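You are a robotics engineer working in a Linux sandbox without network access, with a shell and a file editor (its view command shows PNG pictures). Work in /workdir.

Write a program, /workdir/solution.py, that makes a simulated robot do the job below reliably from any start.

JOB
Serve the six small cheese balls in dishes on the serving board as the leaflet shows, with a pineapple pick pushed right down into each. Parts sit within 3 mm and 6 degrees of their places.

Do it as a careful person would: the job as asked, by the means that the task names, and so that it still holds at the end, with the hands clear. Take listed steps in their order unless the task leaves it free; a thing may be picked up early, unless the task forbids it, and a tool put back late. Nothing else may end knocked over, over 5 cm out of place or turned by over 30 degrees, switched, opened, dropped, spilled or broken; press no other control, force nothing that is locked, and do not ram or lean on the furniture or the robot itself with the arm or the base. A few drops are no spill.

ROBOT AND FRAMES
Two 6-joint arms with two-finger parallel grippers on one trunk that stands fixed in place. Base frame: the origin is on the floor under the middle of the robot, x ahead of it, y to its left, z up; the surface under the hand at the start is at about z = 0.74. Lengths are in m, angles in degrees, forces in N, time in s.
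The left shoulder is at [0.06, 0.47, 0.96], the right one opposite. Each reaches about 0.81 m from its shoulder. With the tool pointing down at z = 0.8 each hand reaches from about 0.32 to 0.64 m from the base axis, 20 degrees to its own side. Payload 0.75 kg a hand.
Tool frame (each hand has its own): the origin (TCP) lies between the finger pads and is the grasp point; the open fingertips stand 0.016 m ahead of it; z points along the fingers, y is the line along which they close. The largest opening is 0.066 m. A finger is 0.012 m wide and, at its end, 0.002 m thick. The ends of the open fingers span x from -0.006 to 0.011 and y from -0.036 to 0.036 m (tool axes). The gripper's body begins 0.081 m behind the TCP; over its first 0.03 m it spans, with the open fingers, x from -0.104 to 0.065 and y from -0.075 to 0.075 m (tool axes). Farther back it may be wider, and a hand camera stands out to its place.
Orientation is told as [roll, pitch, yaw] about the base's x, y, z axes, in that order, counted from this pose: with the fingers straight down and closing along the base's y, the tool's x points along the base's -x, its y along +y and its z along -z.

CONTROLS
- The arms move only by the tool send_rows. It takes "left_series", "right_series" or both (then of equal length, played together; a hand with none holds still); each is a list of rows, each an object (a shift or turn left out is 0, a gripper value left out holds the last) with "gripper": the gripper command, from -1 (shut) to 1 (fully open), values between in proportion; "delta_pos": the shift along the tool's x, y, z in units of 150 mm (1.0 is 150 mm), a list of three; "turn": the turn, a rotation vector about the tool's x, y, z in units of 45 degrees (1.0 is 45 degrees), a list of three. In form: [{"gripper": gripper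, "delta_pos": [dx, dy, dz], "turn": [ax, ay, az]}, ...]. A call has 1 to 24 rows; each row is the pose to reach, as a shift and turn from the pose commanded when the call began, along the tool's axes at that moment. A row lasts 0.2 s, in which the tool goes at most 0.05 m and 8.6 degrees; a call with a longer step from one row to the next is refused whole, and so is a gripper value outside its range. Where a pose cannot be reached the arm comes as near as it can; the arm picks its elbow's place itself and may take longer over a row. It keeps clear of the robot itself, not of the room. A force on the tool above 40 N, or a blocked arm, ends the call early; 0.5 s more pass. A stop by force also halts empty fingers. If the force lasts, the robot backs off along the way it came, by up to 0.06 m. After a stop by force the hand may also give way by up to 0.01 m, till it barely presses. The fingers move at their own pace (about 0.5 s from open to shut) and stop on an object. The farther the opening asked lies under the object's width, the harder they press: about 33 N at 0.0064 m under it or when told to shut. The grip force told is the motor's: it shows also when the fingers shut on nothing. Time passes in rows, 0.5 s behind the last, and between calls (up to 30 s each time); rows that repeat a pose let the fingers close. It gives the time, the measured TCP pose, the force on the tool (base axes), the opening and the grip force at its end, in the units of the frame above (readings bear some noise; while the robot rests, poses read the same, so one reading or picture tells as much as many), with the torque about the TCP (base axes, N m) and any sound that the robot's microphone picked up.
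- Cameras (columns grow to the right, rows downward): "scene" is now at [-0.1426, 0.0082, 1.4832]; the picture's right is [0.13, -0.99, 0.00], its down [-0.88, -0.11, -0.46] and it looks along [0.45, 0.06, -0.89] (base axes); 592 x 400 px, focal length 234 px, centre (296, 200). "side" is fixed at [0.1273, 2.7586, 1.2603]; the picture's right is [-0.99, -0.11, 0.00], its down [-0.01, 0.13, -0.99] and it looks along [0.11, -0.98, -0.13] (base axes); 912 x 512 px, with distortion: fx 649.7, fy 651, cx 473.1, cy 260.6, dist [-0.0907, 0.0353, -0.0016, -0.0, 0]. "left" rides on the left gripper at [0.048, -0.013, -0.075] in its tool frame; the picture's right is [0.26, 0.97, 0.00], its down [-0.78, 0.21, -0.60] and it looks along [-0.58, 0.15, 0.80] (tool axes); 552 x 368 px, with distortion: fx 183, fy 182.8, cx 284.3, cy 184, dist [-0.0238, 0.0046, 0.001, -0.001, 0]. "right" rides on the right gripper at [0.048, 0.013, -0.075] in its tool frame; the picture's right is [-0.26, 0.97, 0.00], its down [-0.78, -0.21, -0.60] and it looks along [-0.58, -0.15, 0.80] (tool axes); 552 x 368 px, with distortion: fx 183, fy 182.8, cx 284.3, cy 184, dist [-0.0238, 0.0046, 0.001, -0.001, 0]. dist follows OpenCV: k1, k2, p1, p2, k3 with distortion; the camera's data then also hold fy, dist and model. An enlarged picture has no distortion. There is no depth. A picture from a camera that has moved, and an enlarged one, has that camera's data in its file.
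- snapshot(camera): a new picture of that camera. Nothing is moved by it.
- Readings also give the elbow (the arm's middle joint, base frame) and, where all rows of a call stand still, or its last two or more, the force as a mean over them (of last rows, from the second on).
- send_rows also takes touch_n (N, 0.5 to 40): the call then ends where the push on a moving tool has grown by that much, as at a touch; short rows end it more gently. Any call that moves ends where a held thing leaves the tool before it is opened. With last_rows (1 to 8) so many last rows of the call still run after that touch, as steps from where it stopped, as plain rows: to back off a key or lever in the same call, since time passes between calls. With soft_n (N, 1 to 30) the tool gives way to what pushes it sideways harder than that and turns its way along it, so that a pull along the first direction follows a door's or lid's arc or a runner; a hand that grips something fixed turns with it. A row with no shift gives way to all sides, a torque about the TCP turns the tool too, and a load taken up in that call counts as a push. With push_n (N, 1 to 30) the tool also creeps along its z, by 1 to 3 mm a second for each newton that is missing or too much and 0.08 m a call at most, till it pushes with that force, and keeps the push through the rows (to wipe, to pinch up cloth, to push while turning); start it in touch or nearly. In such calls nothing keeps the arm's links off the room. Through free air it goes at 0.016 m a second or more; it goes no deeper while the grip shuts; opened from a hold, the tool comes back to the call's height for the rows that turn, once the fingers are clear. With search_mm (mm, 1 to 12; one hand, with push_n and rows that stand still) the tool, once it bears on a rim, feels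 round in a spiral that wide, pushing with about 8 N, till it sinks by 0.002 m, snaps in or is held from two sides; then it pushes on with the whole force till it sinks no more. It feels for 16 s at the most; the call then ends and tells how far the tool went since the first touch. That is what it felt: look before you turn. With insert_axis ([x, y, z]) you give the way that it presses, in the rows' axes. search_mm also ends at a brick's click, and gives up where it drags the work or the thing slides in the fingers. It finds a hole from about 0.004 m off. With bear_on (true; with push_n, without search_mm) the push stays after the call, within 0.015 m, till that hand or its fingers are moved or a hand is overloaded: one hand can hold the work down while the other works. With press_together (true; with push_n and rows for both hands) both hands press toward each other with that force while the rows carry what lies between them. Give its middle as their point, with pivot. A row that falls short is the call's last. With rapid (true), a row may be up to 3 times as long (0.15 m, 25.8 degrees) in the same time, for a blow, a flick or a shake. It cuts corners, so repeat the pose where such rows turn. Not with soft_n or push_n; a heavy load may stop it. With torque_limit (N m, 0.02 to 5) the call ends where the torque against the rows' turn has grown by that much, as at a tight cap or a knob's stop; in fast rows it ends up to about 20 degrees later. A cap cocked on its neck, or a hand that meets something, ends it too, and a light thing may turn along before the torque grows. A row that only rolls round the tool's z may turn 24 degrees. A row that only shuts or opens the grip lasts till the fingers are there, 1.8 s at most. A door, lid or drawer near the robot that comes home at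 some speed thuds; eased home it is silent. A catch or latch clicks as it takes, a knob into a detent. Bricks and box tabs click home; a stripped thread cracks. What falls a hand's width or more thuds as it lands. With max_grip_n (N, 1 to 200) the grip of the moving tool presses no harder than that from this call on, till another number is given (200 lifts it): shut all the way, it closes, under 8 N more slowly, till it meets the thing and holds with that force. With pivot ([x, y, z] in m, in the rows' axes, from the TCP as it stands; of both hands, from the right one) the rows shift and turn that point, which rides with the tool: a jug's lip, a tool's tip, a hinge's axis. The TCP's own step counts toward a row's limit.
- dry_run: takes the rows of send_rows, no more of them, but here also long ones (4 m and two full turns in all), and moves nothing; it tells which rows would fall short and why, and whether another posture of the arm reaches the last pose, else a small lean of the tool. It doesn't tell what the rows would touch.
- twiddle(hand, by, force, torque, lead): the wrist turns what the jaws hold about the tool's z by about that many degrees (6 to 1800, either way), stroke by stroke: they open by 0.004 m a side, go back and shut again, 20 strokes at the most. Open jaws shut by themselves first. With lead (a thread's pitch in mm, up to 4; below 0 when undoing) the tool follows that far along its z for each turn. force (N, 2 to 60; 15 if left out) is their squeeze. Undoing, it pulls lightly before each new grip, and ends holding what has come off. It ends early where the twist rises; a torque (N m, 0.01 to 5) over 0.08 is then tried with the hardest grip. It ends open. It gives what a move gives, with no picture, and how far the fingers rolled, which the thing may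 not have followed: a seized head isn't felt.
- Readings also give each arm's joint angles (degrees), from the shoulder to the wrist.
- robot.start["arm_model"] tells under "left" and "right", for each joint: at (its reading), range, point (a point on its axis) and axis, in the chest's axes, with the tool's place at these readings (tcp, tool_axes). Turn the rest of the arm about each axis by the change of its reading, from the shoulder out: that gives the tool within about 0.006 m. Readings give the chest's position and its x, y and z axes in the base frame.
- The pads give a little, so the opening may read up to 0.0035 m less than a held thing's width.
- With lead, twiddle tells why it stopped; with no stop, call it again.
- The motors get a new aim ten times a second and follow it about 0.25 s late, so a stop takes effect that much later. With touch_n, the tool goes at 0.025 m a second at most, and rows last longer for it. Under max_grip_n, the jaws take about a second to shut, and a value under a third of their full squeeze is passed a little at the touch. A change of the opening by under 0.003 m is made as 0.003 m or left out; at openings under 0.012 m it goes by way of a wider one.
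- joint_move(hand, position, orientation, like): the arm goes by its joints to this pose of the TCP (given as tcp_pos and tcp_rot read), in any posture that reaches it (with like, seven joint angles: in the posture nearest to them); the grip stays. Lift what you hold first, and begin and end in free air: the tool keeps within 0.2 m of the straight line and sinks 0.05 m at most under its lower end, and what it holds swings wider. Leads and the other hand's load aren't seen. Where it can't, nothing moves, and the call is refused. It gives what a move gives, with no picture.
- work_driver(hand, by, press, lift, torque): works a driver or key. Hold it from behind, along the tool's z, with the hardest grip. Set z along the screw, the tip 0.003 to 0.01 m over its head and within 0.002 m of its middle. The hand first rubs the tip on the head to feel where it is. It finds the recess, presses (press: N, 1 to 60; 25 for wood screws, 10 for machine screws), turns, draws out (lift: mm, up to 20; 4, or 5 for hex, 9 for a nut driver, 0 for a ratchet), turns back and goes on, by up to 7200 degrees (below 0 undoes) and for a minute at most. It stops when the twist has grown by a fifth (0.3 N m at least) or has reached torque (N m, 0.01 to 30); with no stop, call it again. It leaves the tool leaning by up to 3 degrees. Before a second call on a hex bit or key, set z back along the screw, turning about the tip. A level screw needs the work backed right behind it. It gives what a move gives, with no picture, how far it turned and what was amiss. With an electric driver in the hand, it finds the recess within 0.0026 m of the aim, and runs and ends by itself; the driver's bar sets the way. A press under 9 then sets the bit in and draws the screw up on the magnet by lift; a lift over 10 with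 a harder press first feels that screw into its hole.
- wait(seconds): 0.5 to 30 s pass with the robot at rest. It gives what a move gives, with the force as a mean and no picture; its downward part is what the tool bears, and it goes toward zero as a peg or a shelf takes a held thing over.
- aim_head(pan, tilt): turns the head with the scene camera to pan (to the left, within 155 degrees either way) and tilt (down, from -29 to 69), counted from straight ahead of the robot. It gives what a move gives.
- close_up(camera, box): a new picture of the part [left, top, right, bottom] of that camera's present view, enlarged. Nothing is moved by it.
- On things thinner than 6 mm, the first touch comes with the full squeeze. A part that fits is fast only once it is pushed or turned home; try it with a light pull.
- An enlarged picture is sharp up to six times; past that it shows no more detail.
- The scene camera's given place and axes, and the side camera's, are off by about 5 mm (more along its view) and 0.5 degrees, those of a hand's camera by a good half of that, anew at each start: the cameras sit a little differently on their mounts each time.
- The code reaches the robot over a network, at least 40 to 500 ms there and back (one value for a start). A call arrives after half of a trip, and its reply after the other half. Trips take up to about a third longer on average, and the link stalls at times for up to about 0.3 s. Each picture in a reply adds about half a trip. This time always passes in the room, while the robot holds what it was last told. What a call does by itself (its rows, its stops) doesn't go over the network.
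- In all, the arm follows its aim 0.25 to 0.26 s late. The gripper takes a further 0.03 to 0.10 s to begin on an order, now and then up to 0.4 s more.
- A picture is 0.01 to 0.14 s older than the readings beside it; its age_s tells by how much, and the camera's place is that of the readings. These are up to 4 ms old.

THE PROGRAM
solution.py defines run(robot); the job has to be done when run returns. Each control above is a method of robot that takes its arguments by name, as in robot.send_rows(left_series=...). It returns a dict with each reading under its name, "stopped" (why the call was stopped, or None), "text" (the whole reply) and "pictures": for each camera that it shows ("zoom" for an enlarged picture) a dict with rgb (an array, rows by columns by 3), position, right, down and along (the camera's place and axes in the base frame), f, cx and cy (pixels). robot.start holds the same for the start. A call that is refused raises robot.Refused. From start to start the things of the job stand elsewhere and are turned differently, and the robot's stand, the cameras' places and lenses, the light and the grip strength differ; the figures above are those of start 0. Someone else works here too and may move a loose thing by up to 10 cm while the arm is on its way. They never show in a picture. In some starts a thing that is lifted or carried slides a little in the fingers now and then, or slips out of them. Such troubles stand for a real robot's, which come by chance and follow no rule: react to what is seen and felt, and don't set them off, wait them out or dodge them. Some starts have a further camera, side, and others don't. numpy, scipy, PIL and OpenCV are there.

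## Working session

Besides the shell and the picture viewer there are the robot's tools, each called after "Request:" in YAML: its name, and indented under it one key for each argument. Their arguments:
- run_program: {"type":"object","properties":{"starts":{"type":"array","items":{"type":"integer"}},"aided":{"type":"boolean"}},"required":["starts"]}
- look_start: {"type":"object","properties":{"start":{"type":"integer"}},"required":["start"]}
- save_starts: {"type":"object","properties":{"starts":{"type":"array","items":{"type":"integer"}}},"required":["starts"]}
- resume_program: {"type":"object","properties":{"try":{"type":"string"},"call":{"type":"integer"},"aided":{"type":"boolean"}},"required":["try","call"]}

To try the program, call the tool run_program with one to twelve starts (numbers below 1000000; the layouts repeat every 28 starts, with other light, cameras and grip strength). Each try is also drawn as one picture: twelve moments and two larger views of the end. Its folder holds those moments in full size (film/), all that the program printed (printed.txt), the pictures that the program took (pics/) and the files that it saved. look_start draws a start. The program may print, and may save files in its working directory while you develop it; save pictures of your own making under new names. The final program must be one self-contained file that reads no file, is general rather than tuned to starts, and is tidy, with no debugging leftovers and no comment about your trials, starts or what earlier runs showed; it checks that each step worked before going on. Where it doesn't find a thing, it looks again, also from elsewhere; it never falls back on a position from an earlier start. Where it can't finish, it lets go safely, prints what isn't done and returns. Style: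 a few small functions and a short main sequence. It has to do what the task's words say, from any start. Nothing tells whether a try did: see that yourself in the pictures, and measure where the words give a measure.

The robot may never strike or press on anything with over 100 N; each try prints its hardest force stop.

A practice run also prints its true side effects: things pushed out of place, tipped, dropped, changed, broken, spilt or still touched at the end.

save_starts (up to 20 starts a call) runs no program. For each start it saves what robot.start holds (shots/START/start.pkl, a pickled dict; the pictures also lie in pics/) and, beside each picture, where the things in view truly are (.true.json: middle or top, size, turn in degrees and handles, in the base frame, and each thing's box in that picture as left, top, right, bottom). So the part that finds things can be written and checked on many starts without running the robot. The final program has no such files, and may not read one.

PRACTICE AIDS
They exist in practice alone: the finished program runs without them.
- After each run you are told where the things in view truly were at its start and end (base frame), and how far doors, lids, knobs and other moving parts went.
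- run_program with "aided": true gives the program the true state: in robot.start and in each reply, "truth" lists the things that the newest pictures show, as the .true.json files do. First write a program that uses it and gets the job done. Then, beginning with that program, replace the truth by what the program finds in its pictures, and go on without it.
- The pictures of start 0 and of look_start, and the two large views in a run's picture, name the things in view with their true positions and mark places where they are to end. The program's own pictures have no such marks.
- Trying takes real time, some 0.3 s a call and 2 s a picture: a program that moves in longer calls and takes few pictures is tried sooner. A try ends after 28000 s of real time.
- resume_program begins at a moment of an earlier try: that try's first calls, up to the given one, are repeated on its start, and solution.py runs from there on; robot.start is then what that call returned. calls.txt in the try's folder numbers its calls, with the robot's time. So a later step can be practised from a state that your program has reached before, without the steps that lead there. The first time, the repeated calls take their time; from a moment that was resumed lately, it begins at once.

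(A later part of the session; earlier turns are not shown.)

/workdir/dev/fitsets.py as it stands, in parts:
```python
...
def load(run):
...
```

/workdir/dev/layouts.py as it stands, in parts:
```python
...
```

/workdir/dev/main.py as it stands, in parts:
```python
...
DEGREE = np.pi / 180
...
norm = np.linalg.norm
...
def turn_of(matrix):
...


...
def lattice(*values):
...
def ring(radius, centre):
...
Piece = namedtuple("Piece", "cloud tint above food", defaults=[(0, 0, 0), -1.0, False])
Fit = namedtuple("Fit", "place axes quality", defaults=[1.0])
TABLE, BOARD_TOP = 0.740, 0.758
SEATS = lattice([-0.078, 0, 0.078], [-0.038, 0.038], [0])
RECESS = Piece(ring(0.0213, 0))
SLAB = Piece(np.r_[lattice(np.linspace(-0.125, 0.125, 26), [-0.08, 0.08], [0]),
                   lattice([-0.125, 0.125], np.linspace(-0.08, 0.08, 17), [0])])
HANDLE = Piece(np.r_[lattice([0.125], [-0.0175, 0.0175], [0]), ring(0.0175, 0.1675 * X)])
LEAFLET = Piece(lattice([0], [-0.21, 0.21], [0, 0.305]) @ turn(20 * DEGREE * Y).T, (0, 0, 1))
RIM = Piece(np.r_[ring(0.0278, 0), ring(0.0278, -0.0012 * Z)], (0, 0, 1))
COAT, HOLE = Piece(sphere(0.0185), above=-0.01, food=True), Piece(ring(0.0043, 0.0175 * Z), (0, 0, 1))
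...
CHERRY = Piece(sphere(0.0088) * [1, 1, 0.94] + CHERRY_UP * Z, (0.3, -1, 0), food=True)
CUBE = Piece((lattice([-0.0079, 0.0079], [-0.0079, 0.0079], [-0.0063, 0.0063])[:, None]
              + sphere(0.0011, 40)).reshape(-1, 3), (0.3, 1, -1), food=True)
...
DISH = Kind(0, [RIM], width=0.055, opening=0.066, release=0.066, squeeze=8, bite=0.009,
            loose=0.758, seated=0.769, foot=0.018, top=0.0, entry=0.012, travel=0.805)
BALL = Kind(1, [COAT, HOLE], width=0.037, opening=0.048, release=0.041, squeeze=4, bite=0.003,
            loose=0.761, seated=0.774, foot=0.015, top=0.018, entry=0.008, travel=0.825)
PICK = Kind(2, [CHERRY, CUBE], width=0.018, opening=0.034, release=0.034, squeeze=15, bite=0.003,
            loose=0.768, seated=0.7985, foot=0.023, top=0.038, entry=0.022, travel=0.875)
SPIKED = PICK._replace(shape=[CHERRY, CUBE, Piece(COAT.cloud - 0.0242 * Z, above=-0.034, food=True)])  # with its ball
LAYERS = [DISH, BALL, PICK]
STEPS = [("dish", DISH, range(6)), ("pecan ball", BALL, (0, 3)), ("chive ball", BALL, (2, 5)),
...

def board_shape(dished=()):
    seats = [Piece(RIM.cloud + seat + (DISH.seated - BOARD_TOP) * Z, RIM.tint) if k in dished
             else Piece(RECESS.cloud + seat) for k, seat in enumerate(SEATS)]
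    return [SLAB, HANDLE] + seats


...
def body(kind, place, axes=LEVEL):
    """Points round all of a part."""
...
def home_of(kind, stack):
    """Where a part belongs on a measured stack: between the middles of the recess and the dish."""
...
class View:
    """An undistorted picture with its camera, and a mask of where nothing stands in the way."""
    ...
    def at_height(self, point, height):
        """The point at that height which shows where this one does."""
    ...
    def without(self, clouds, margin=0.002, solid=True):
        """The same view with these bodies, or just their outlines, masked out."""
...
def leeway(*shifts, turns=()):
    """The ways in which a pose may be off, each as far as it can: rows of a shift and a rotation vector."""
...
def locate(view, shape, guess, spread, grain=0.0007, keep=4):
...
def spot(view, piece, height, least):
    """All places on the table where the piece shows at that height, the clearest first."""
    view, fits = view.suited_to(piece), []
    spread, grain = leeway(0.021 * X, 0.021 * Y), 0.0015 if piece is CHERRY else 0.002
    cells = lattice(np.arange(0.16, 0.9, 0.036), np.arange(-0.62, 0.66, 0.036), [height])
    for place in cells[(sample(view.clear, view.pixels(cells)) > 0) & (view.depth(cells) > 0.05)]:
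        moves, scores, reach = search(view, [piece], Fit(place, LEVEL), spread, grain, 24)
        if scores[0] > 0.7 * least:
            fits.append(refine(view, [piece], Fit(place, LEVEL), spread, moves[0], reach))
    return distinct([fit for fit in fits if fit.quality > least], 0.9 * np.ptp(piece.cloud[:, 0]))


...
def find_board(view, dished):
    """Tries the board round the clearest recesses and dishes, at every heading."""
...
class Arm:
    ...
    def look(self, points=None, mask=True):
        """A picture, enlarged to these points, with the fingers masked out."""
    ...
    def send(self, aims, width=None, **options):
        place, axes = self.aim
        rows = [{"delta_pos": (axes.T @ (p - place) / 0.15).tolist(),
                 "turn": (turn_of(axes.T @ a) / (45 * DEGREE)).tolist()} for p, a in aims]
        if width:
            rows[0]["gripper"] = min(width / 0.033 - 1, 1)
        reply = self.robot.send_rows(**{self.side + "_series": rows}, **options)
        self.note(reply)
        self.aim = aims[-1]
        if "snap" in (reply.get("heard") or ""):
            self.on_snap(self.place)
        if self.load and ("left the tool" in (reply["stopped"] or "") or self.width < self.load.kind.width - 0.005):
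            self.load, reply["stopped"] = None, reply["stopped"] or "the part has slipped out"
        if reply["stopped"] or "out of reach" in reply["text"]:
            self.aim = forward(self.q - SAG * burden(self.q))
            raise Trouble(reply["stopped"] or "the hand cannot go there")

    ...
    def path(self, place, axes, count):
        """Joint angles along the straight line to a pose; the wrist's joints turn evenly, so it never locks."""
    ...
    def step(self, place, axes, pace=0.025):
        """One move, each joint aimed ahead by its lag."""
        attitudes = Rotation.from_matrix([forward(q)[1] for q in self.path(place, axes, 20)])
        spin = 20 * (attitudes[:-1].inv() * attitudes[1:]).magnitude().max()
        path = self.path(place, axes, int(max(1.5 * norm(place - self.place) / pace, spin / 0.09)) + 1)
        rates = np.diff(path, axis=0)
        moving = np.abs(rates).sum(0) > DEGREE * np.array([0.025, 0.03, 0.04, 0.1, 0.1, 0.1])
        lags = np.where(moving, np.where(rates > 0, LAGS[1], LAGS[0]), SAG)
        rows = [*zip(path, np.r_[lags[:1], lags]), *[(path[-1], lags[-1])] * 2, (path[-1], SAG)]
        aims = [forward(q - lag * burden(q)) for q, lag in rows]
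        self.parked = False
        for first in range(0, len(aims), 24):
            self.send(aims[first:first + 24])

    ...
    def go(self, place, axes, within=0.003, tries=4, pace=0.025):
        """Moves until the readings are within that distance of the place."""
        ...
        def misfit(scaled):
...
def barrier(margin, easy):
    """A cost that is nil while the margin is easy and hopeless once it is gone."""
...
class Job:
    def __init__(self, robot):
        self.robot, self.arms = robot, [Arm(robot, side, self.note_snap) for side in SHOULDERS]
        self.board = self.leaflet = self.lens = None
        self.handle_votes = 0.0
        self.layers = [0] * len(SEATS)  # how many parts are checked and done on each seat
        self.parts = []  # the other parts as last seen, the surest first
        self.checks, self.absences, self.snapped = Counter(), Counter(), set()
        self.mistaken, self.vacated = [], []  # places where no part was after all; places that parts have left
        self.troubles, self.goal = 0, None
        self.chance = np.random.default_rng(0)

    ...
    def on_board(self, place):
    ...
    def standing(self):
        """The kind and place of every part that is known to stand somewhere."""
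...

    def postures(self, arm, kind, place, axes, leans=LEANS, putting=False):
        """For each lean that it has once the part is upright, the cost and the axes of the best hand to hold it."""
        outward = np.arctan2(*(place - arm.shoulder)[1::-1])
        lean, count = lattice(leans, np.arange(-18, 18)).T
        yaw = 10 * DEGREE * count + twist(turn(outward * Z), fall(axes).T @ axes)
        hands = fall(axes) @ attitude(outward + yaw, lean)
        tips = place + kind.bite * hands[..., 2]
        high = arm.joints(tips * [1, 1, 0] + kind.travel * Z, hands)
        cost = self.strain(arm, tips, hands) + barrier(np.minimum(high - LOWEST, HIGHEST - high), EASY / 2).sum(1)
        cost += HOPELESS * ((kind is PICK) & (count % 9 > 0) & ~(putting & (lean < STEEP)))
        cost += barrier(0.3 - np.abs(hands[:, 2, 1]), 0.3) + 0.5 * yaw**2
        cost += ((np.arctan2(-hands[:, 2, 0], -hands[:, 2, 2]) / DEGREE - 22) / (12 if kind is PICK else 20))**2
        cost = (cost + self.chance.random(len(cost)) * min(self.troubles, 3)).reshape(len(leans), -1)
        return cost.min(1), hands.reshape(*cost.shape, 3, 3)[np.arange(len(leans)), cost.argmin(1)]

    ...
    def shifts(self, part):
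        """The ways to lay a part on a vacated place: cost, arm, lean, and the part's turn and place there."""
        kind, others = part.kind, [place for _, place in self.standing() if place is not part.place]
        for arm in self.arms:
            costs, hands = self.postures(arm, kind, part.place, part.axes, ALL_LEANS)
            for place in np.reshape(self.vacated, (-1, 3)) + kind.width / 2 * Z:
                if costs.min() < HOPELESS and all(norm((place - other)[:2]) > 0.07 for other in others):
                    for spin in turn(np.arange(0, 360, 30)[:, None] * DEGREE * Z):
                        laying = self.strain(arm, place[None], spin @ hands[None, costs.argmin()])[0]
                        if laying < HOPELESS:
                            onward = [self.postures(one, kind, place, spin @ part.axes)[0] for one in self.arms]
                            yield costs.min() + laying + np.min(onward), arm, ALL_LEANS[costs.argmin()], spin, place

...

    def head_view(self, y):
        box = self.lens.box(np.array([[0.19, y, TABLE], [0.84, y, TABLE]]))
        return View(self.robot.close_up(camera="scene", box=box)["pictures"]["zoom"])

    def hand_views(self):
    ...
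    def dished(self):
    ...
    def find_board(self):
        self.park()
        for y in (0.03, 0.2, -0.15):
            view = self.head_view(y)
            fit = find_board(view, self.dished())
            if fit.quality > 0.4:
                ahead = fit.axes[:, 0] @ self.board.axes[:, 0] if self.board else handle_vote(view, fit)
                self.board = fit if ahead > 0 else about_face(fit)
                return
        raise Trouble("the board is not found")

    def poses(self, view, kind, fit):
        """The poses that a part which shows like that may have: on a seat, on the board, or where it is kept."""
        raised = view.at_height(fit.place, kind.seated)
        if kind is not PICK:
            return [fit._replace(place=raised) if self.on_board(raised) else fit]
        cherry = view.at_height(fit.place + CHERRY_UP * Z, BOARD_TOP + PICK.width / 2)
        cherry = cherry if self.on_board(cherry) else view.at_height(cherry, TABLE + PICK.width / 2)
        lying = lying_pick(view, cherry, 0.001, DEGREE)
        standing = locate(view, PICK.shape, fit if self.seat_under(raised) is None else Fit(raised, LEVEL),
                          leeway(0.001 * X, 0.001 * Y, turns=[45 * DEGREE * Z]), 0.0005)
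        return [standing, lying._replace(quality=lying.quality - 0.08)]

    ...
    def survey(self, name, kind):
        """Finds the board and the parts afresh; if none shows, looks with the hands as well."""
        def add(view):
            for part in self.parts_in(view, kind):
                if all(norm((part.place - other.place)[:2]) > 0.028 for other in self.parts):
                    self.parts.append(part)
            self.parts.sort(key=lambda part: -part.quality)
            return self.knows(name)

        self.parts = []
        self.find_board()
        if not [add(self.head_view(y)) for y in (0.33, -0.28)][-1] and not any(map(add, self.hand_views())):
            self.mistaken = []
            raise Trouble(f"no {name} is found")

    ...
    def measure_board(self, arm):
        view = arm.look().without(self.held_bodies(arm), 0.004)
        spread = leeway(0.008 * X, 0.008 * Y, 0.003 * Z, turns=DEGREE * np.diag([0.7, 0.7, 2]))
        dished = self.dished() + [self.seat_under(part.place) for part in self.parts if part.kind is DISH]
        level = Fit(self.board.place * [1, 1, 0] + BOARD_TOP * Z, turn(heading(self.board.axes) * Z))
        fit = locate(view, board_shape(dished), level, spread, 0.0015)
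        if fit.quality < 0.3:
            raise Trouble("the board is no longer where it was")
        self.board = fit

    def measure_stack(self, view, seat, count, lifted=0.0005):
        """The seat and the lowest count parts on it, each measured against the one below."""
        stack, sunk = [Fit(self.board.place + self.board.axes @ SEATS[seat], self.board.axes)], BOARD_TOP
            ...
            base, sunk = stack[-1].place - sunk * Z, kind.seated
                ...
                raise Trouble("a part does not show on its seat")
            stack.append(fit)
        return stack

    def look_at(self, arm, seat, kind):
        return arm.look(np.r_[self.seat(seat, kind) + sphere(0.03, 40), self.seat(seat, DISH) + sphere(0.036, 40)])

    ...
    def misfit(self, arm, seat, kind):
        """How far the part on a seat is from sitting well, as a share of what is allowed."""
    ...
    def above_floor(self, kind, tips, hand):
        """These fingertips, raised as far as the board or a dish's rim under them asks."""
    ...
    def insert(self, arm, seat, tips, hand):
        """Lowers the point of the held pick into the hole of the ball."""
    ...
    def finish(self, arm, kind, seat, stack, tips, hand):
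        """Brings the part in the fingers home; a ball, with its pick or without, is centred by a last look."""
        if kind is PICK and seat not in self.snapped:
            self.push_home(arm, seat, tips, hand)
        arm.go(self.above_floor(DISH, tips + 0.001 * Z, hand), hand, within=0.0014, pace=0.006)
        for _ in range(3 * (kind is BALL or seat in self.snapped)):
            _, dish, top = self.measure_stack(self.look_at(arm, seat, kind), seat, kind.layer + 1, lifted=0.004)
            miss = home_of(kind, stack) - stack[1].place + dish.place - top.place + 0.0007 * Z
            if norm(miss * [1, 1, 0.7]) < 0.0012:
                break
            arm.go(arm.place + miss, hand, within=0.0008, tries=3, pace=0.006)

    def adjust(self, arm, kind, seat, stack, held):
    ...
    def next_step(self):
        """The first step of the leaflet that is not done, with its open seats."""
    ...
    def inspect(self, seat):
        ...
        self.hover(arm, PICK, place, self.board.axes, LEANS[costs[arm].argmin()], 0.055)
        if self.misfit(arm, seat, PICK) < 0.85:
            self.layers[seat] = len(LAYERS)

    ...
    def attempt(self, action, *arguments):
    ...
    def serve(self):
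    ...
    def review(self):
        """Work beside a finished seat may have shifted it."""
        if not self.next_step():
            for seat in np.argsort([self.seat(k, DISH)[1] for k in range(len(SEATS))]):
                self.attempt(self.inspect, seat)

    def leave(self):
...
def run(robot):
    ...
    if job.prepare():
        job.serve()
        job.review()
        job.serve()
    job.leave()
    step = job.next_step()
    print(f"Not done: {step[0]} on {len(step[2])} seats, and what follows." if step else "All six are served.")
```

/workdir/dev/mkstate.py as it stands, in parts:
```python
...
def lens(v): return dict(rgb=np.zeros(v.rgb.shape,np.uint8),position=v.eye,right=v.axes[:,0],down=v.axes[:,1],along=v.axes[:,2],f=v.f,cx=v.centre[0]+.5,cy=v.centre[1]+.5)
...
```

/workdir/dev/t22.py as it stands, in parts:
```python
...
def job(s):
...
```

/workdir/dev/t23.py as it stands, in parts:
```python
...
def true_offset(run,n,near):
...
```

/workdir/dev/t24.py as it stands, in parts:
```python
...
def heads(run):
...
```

```bash
cd /workdir/dev; cp main.py main_v4.py; python3 - <<'E'
s=open('main.py').read()
def rep(a,b,n=1):
    global s
    assert s.count(a)==n,(s.count(a),a)
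    s=s.replace(a,b)
rep('''SLAB = Piece(np.r_[lattice(np.linspace(-0.125, 0.125, 26), [-0.08, 0.08], [0]),
                   lattice([-0.125, 0.125], np.linspace(-0.08, 0.08, 17), [0])])
HANDLE = Piece(np.r_[lattice([0.125], [-0.0175, 0.0175], [0]), ring(0.0175, 0.1675 * X)])
''','''EDGE = -0.0009 * Z  # the board's edges are rounded
SLAB = Piece(np.r_[lattice(np.linspace(-0.125, 0.125, 26), [-0.08, 0.08], [0]),
                   lattice([-0.125, 0.125], np.linspace(-0.08, 0.08, 17), [0])] + EDGE)
HANDLE = Piece(np.r_[lattice([0.125], [-0.0175, 0.0175], [0]), ring(0.0175, 0.1675 * X)] + EDGE)
''')
rep('''SPIKED = PICK._replace(shape=[CHERRY, CUBE, Piece(COAT.cloud - 0.0242 * Z, above=-0.034, food=True)])  # with its ball
''','''RIM_UP, CUBE_UP = DISH.seated - BOARD_TOP, 0.0242  # over the board; over the middle of the ball
SPIKED = PICK._replace(shape=[CHERRY, CUBE, Piece(COAT.cloud - CUBE_UP * Z, above=-0.034, food=True)], seated=0.7992)
''')
rep('''def board_shape(dished=()):
    seats = [Piece(RIM.cloud + seat + (DISH.seated - BOARD_TOP) * Z, RIM.tint) if k in dished
             else Piece(RECESS.cloud + seat) for k, seat in enumerate(SEATS)]
''','''def board_shape(dished=(), dishes=SEATS):
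    """The board with its empty recesses and with the rims of the dishes on the other seats."""
    seats = [Piece(RIM.cloud + dishes[k] + RIM_UP * Z, RIM.tint) if k in dished else Piece(RECESS.cloud + seat)
             for k, seat in enumerate(SEATS)]
''')
rep("np.arange(-0.62, 0.66, 0.036)","np.arange(-0.594, 0.6, 0.036)")
rep('''        place, axes = self.aim
        rows = [{"delta_pos": (axes.T @ (p - place) / 0.15).tolist(),
                 "turn": (turn_of(axes.T @ a) / (45 * DEGREE)).tolist()} for p, a in aims]
''','''        place, axes = self.aim
        moves = np.array([np.r_[axes.T @ (p - place) / 0.15, turn_of(axes.T @ a) / (45 * DEGREE)] for p, a in aims])
        shares = np.linspace(0, 1, int(norm(moves[0]) / 0.18) + 2)[1:-1]  # a long first row is split up
        rows = [{"delta_pos": move[:3], "turn": move[3:]} for move in np.r_[np.outer(shares, moves[0]), moves].tolist()]
''')
rep('''        for first in range(0, len(aims), 24):
            self.send(aims[first:first + 24])''','''        for first in range(0, len(aims), 19):
            self.send(aims[first:first + 19])''')
rep('''        self.layers = [0] * len(SEATS)  # how many parts are checked and done on each seat
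''','''        self.layers = [0] * len(SEATS)  # how many parts are checked and done on each seat
        self.dishes = SEATS.copy()  # where they stand on the board, within the play of their recesses
''')
rep('''    def postures(self, arm''','''    def crowding(self, kind, place, ends):
        """How near these fingertips, round a part at that place, come to other parts and to the board's side."""
        gaps = [norm((ends - other)[..., :2], axis=-1) - neighbour.width / 2
                for neighbour, other in self.standing() if norm((other - place)[:2]) > 0.02]
        beside = (np.abs((ends - self.board.place) @ self.board.axes)[..., :2] - [0.125, 0.08]).max(-1)
        gap = np.min(gaps + [beside + self.on_board(place)], axis=(0, 2))
        return 8 * np.clip(1 - gap / 0.008, 0, 1)

    def postures(self, arm''')
rep('''        cost += barrier(0.3 - np.abs(hands[:, 2, 1]), 0.3) + 0.5 * yaw**2
''','''        cost += self.crowding(kind, place, tips[:, None] + kind.opening / 2 * hands[:, None, :, 1] * [[-1], [1]])
        cost += barrier(0.3 - np.abs(hands[:, 2, 1]), 0.3) + 0.5 * yaw**2
''')
rep("norm((place - other)[:2]) > 0.07 for","norm((place - other)[:2]) > 0.06 for")
rep('''    def head_view(self, y):
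        box = self.lens.box(np.array([[0.19, y, TABLE], [0.84, y, TABLE]]))
        return View(self.robot.close_up(camera="scene", box=box)["pictures"]["zoom"])
''','''    def head_view(self, *points):
        return View(self.robot.close_up(camera="scene", box=self.lens.box(np.array(points)))["pictures"]["zoom"])

    def table_view(self, y):
        return self.head_view([0.19, y, TABLE], [0.84, y, TABLE])
''')
rep("view = self.head_view(y)","view = self.table_view(y)")
rep("add(self.head_view(y))","add(self.table_view(y))")
rep('''    def poses(self, view''','''    def find_dishes(self):
        """Only the head sees all of the board's outline, and so can tell how the dishes stand in their recesses."""
        self.find_board()
        view = self.head_view(*self.board.place + ring(0.19, 0))
        view = view.without([body(kind, place) for kind, place in self.standing() if kind is not DISH])
        spread = leeway(0.004 * X, 0.004 * Y, 0.02 * (self.board.place - view.eye), turns=[2 * DEGREE * Z])
        dishes = [body(DISH, self.seat(k, DISH)) for k in self.dished()]
        board = locate(view.without(dishes, 0.003), [SLAB, HANDLE], self.board, spread)
        for k in self.dished():
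            guess = Fit(board.place + board.axes @ SEATS[k] + RIM_UP * Z, LEVEL)
            fit = locate(view, DISH.shape, guess, leeway(0.004 * X, 0.004 * Y))
            self.dishes[k] = SEATS[k] + (min(fit.quality, board.quality) > 0.5) * (fit.place - guess.place) @ board.axes

    def poses(self, view''')
rep('''        self.parts = []
        self.find_board()
        if not [''','''        self.parts = []
        self.find_dishes()
        if not [''')
rep("fit = locate(view, board_shape(dished), level, spread, 0.0015)","fit = locate(view, board_shape(dished, self.dishes), level, spread, 0.0015)")
rep('''            stack.append(fit)
        return stack
''','''            stack.append(fit)
        if count and self.layers[seat]:  # the rim of a seated dish tells the board's height best
            stack[0] = stack[0]._replace(place=view.at_height(stack[0].place, stack[1].place[2] - RIM_UP))
        return stack
''')
rep('''        arm.go(self.above_floor(DISH, tips + 0.001 * Z, hand), hand, within=0.0014, pace=0.006)
        for _ in range(3 * (kind is BALL or seat in self.snapped)):
            _, dish, top = self.measure_stack(self.look_at(arm, seat, kind), seat, kind.layer + 1, lifted=0.004)
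            miss = home_of(kind, stack) - stack[1].place + dish.place - top.place + 0.0007 * Z
            if norm(miss * [1, 1, 0.7]) < 0.0012:
                break
            arm.go(arm.place + miss, hand, within=0.0008, tries=3, pace=0.006)
''','''        centring = kind is BALL or seat in self.snapped
        arm.go(self.above_floor(DISH, tips + 0.001 * (1 + centring) * Z, hand), hand, within=0.0014, pace=0.006)
        for _ in range(6 * centring):
            _, dish, top = self.measure_stack(self.look_at(arm, seat, kind), seat, kind.layer + 1, lifted=0.004)
            ball = top.place - (kind is PICK) * CUBE_UP * top.axes[:, 2]
            miss = home_of(BALL, stack) - stack[1].place + dish.place + 0.0022 * Z - ball
            if norm(miss * [1, 1, 0.4]) < 0.0009:
                break
            arm.go(arm.place + miss, hand, within=0.0009, tries=3, pace=0.006)
''')
rep('''"""Brings the part in the fingers home; a ball, with its pick or without, is centred by a last look."""''','''"""Brings the part in the fingers home; a ball, with its pick or without, is centred just clear of its dish."""''')
rep("if self.misfit(arm, seat, PICK) < 0.85:","if self.misfit(arm, seat, PICK) < 0.77:")
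rep('''        """Work beside a finished seat may have shifted it."""
        if not self.next_step():
            for seat in np.argsort([self.seat(k, DISH)[1] for k in range(len(SEATS))]):
                self.attempt(self.inspect, seat)
''','''        """Goes over the finished board, where a dish may have shifted in its recess; tells if that left work to do."""
        if self.next_step():
            return False
        self.attempt(self.find_dishes)
        for seat in np.argsort([self.seat(k, DISH)[1] for k in range(len(SEATS))]):
            self.attempt(self.inspect, seat)
        return bool(self.next_step())
''')
rep('''        job.serve()
        job.review()
        job.serve()
''','''        job.serve()
        for _ in range(3):
            if not job.review():
                break
            job.serve()
''')
open('main.py','w').write(s)
E
awk 'length>120{print FILENAME": "FNR}' main.py; python3 -c "import main"; cat t22.py | head -50
```

```text
import pickle,sys,time,numpy as np
import main as M
from layouts import layout
np.set_printoptions(suppress=True,precision=2,linewidth=190)
class R: start=pickle.load(open('/workdir/shots/2/start.pkl','rb'))
LEAF={8:0.735}
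def job(s):
    L=layout(s); j=M.Job(R); b=[t for t in L if 'board' in t['name']][0]; A=M.turn(np.radians(b['yaw'])*M.Z)
    j.board=M.Fit((np.array(b['centre'])-0.03*A[:,0])*[1,1,0]+.758*M.Z,A); j.leaflet=M.Fit(np.array([LEAF.get(s,0.65),0.02,.74]),M.LEVEL)
    return j,L
def normal(s):
    j,L=job(s); out=[]
    for name,kind,seats in M.STEPS:
        key={'dish':'dish','pick':'pineapple'}.get(name,name[:5]+'')
        T=[t for t in L if key in t['name'] and ('ball' in t['name'])==(kind is M.BALL) and 'mill' not in t['name']]
        P=[np.array(t['centre'][:2]) for t in T]
        if kind is M.PICK and 1<len(P)<6:
            P.sort(key=lambda p:p[1]); d=(P[1]-P[0])/M.norm(P[1]-P[0])*0.045
            P=[P[-1]-d*k for k in range(6)]
        if len(P)<len(seats): P=(P*6)[:len(seats)]
        j.parts=[M.Part(name,kind,np.r_[p,kind.loose],M.turn(np.radians(T[0]['yaw'])*M.Z)) for p in P]
        for _ in range(20):
            st=j.next_step()
            if not st or st[0]!=name: break
            m=j.choose(kind,j.parts,st[2])
            if not m: out.append('FAIL'); j.layers=[max(l,kind.layer+1) if k in seats else l for k,l in enumerate(j.layers)]; break
            j.goal=m.goal; j.parts=[p for p in j.parts if p is not m.part]
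            if m.seat==m.goal: j.layers[m.seat]+=1; j.goal=None
            else: j.parts.insert(0,m.part._replace(place=j.seat(m.seat,kind),axes=j.board.axes))
            out.append('%s%d%s'%(m.arm.side[0],round(np.degrees(m.lean)),'>' if m.seat!=m.goal else '')+('!' if m.cost>12 else ''))
        out.append('|')
    print(s,' '.join(out))
if __name__=='__main__':
  if sys.argv[1]=='n':
    for s in range(28): normal(s)
  else:
    rng=np.random.default_rng(1); res={}
    for i in range(int(sys.argv[2])):
        j,L=job(int(rng.integers(28))); mode=('table','board','ball','dishball')[i%4]
        az=rng.uniform(-np.pi,np.pi); done=int(rng.integers(6)); order=rng.permutation(6)
        while True:
            p=np.r_[rng.uniform(.21,.52),rng.uniform(-.4,.2),0.749]
            if j.on_board(p)==(mode=='board') and min(M.norm((j.seat(k,M.DISH)-p)[:2]) for k in range(6))>0.036: break
        if mode in('table','board'):
            j.layers=[3 if k in order[:done] else 2 for k in range(6)]; p[2]+=0.018*(mode=='board')
            j.parts=[M.Part('pick',M.PICK,p,M.euler('ZY',az,np.pi/2))]
        else:
            seq=[0,3,2,5,1,4]; j.layers=[2 if k in seq[:done] else 1 for k in range(6)]; name=j.next_step()[0]
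            p=j.seat(seq[done],M.BALL) if mode=='dishball' else p*[1,1,0]+0.758*M.Z
            j.parts=[M.Part(name,M.BALL,p,M.tipping(np.array([np.cos(az),np.sin(az),0]),80*M.DEGREE))]
```

```bash
cd /workdir/dev; sed -i 's|return 8 \* np.clip(1 - gap / 0.008, 0, 1)|return 8 * np.clip(1 - gap / 0.012, 0, 1)|' main.py; cat > t29.py <<'E'
from t24 import *
class R:
    start=pickle.load(open('/workdir/shots/2/start.pkl','rb'))
    def close_up(s,**k): print(k); return {'pictures':{'zoom':s.p}}
run='021_start22'; log,fits,files=load(run); r=R(); j=M.Job(r); j.park=lambda:None
j.lens=M.View(pic(files[min(n for n in files if log[n-1][1]['camera']=='scene')]))
for n,v,board,T in list(heads(run))[-2:]:
    r.p=pic(files[n]); j.board=board; j.layers=[3 if n>800 else 2]*6; t=time.time(); j.find_dishes(); print(((j.dishes-M.SEATS)@j.board.axes.T*1e3)[:,:2].ravel(),time.time()-t)
    print(np.array([true_offset(run,n,j.seat(k,M.DISH)-[0.007,0,0])[0] for k in range(6)]).ravel()*1e3)
E
python3 t29.py; python3 t22.py n | cut -c1-170 | awk '/FAIL|!/' | head -30
```

```text
{'camera': 'scene', 'box': [197.3719724835815, 150.03804749013318, 378.44348825776086, 272.38366625647063]}
{'camera': 'scene', 'box': [215.66770091650557, 177.03212501062538, 334.06770091650554, 257.03212501062535]}
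[-0.    1.34 -0.09  1.34  1.24  1.56 -1.1  -0.85 -1.15 -0.95  0.17  1.45] 5.027105331420898
[-0.76  1.09 -1.27  0.69  0.8   1.97 -1.7  -0.42 -1.63 -0.14 -0.13  2.46]
{'camera': 'scene', 'box': [197.3719724835815, 150.03804749013318, 378.44348825776086, 272.38366625647063]}
{'camera': 'scene', 'box': [215.7136648219577, 177.20065994390467, 334.1136648219577, 257.20065994390467]}
[ 0.28  1.51  0.29  1.3   1.34  1.68 -0.92 -0.95 -1.05 -0.92  0.24  1.25] 4.854592561721802
[-0.76  1.09 -1.27  0.69  0.8   1.97 -1.7  -1.42 -1.63 -0.14 -0.13  1.46]
```

```bash
cd /workdir; cat > solution.py <<'E'
import sys; sys.path.insert(0,'/workdir/dev')
import harness
def run(robot): harness.run(robot)
E
cd dev; python3 t22.py n | head -3 | cut -c1-170
```

```text
0 l20 l15 l20 l25 l20 l0 | r25 r25 | r20 r20 | r30 r20 | r20> l20 r25 r20 r20 r15 r20 |
1 l20 l20 l20 l25 l20 l20 | r30 r25 | r20 r20 | r20> l20 r20 | r20> l20 r20> l20 r30 r20 r20 r20 |
2 l20 l20 l20 l20 l20 l20 | r30 r20 | r20> l20 r20 | r25 r25 | r20> l25 r20> l20 r20> l20 r25 r20 r20 |
```

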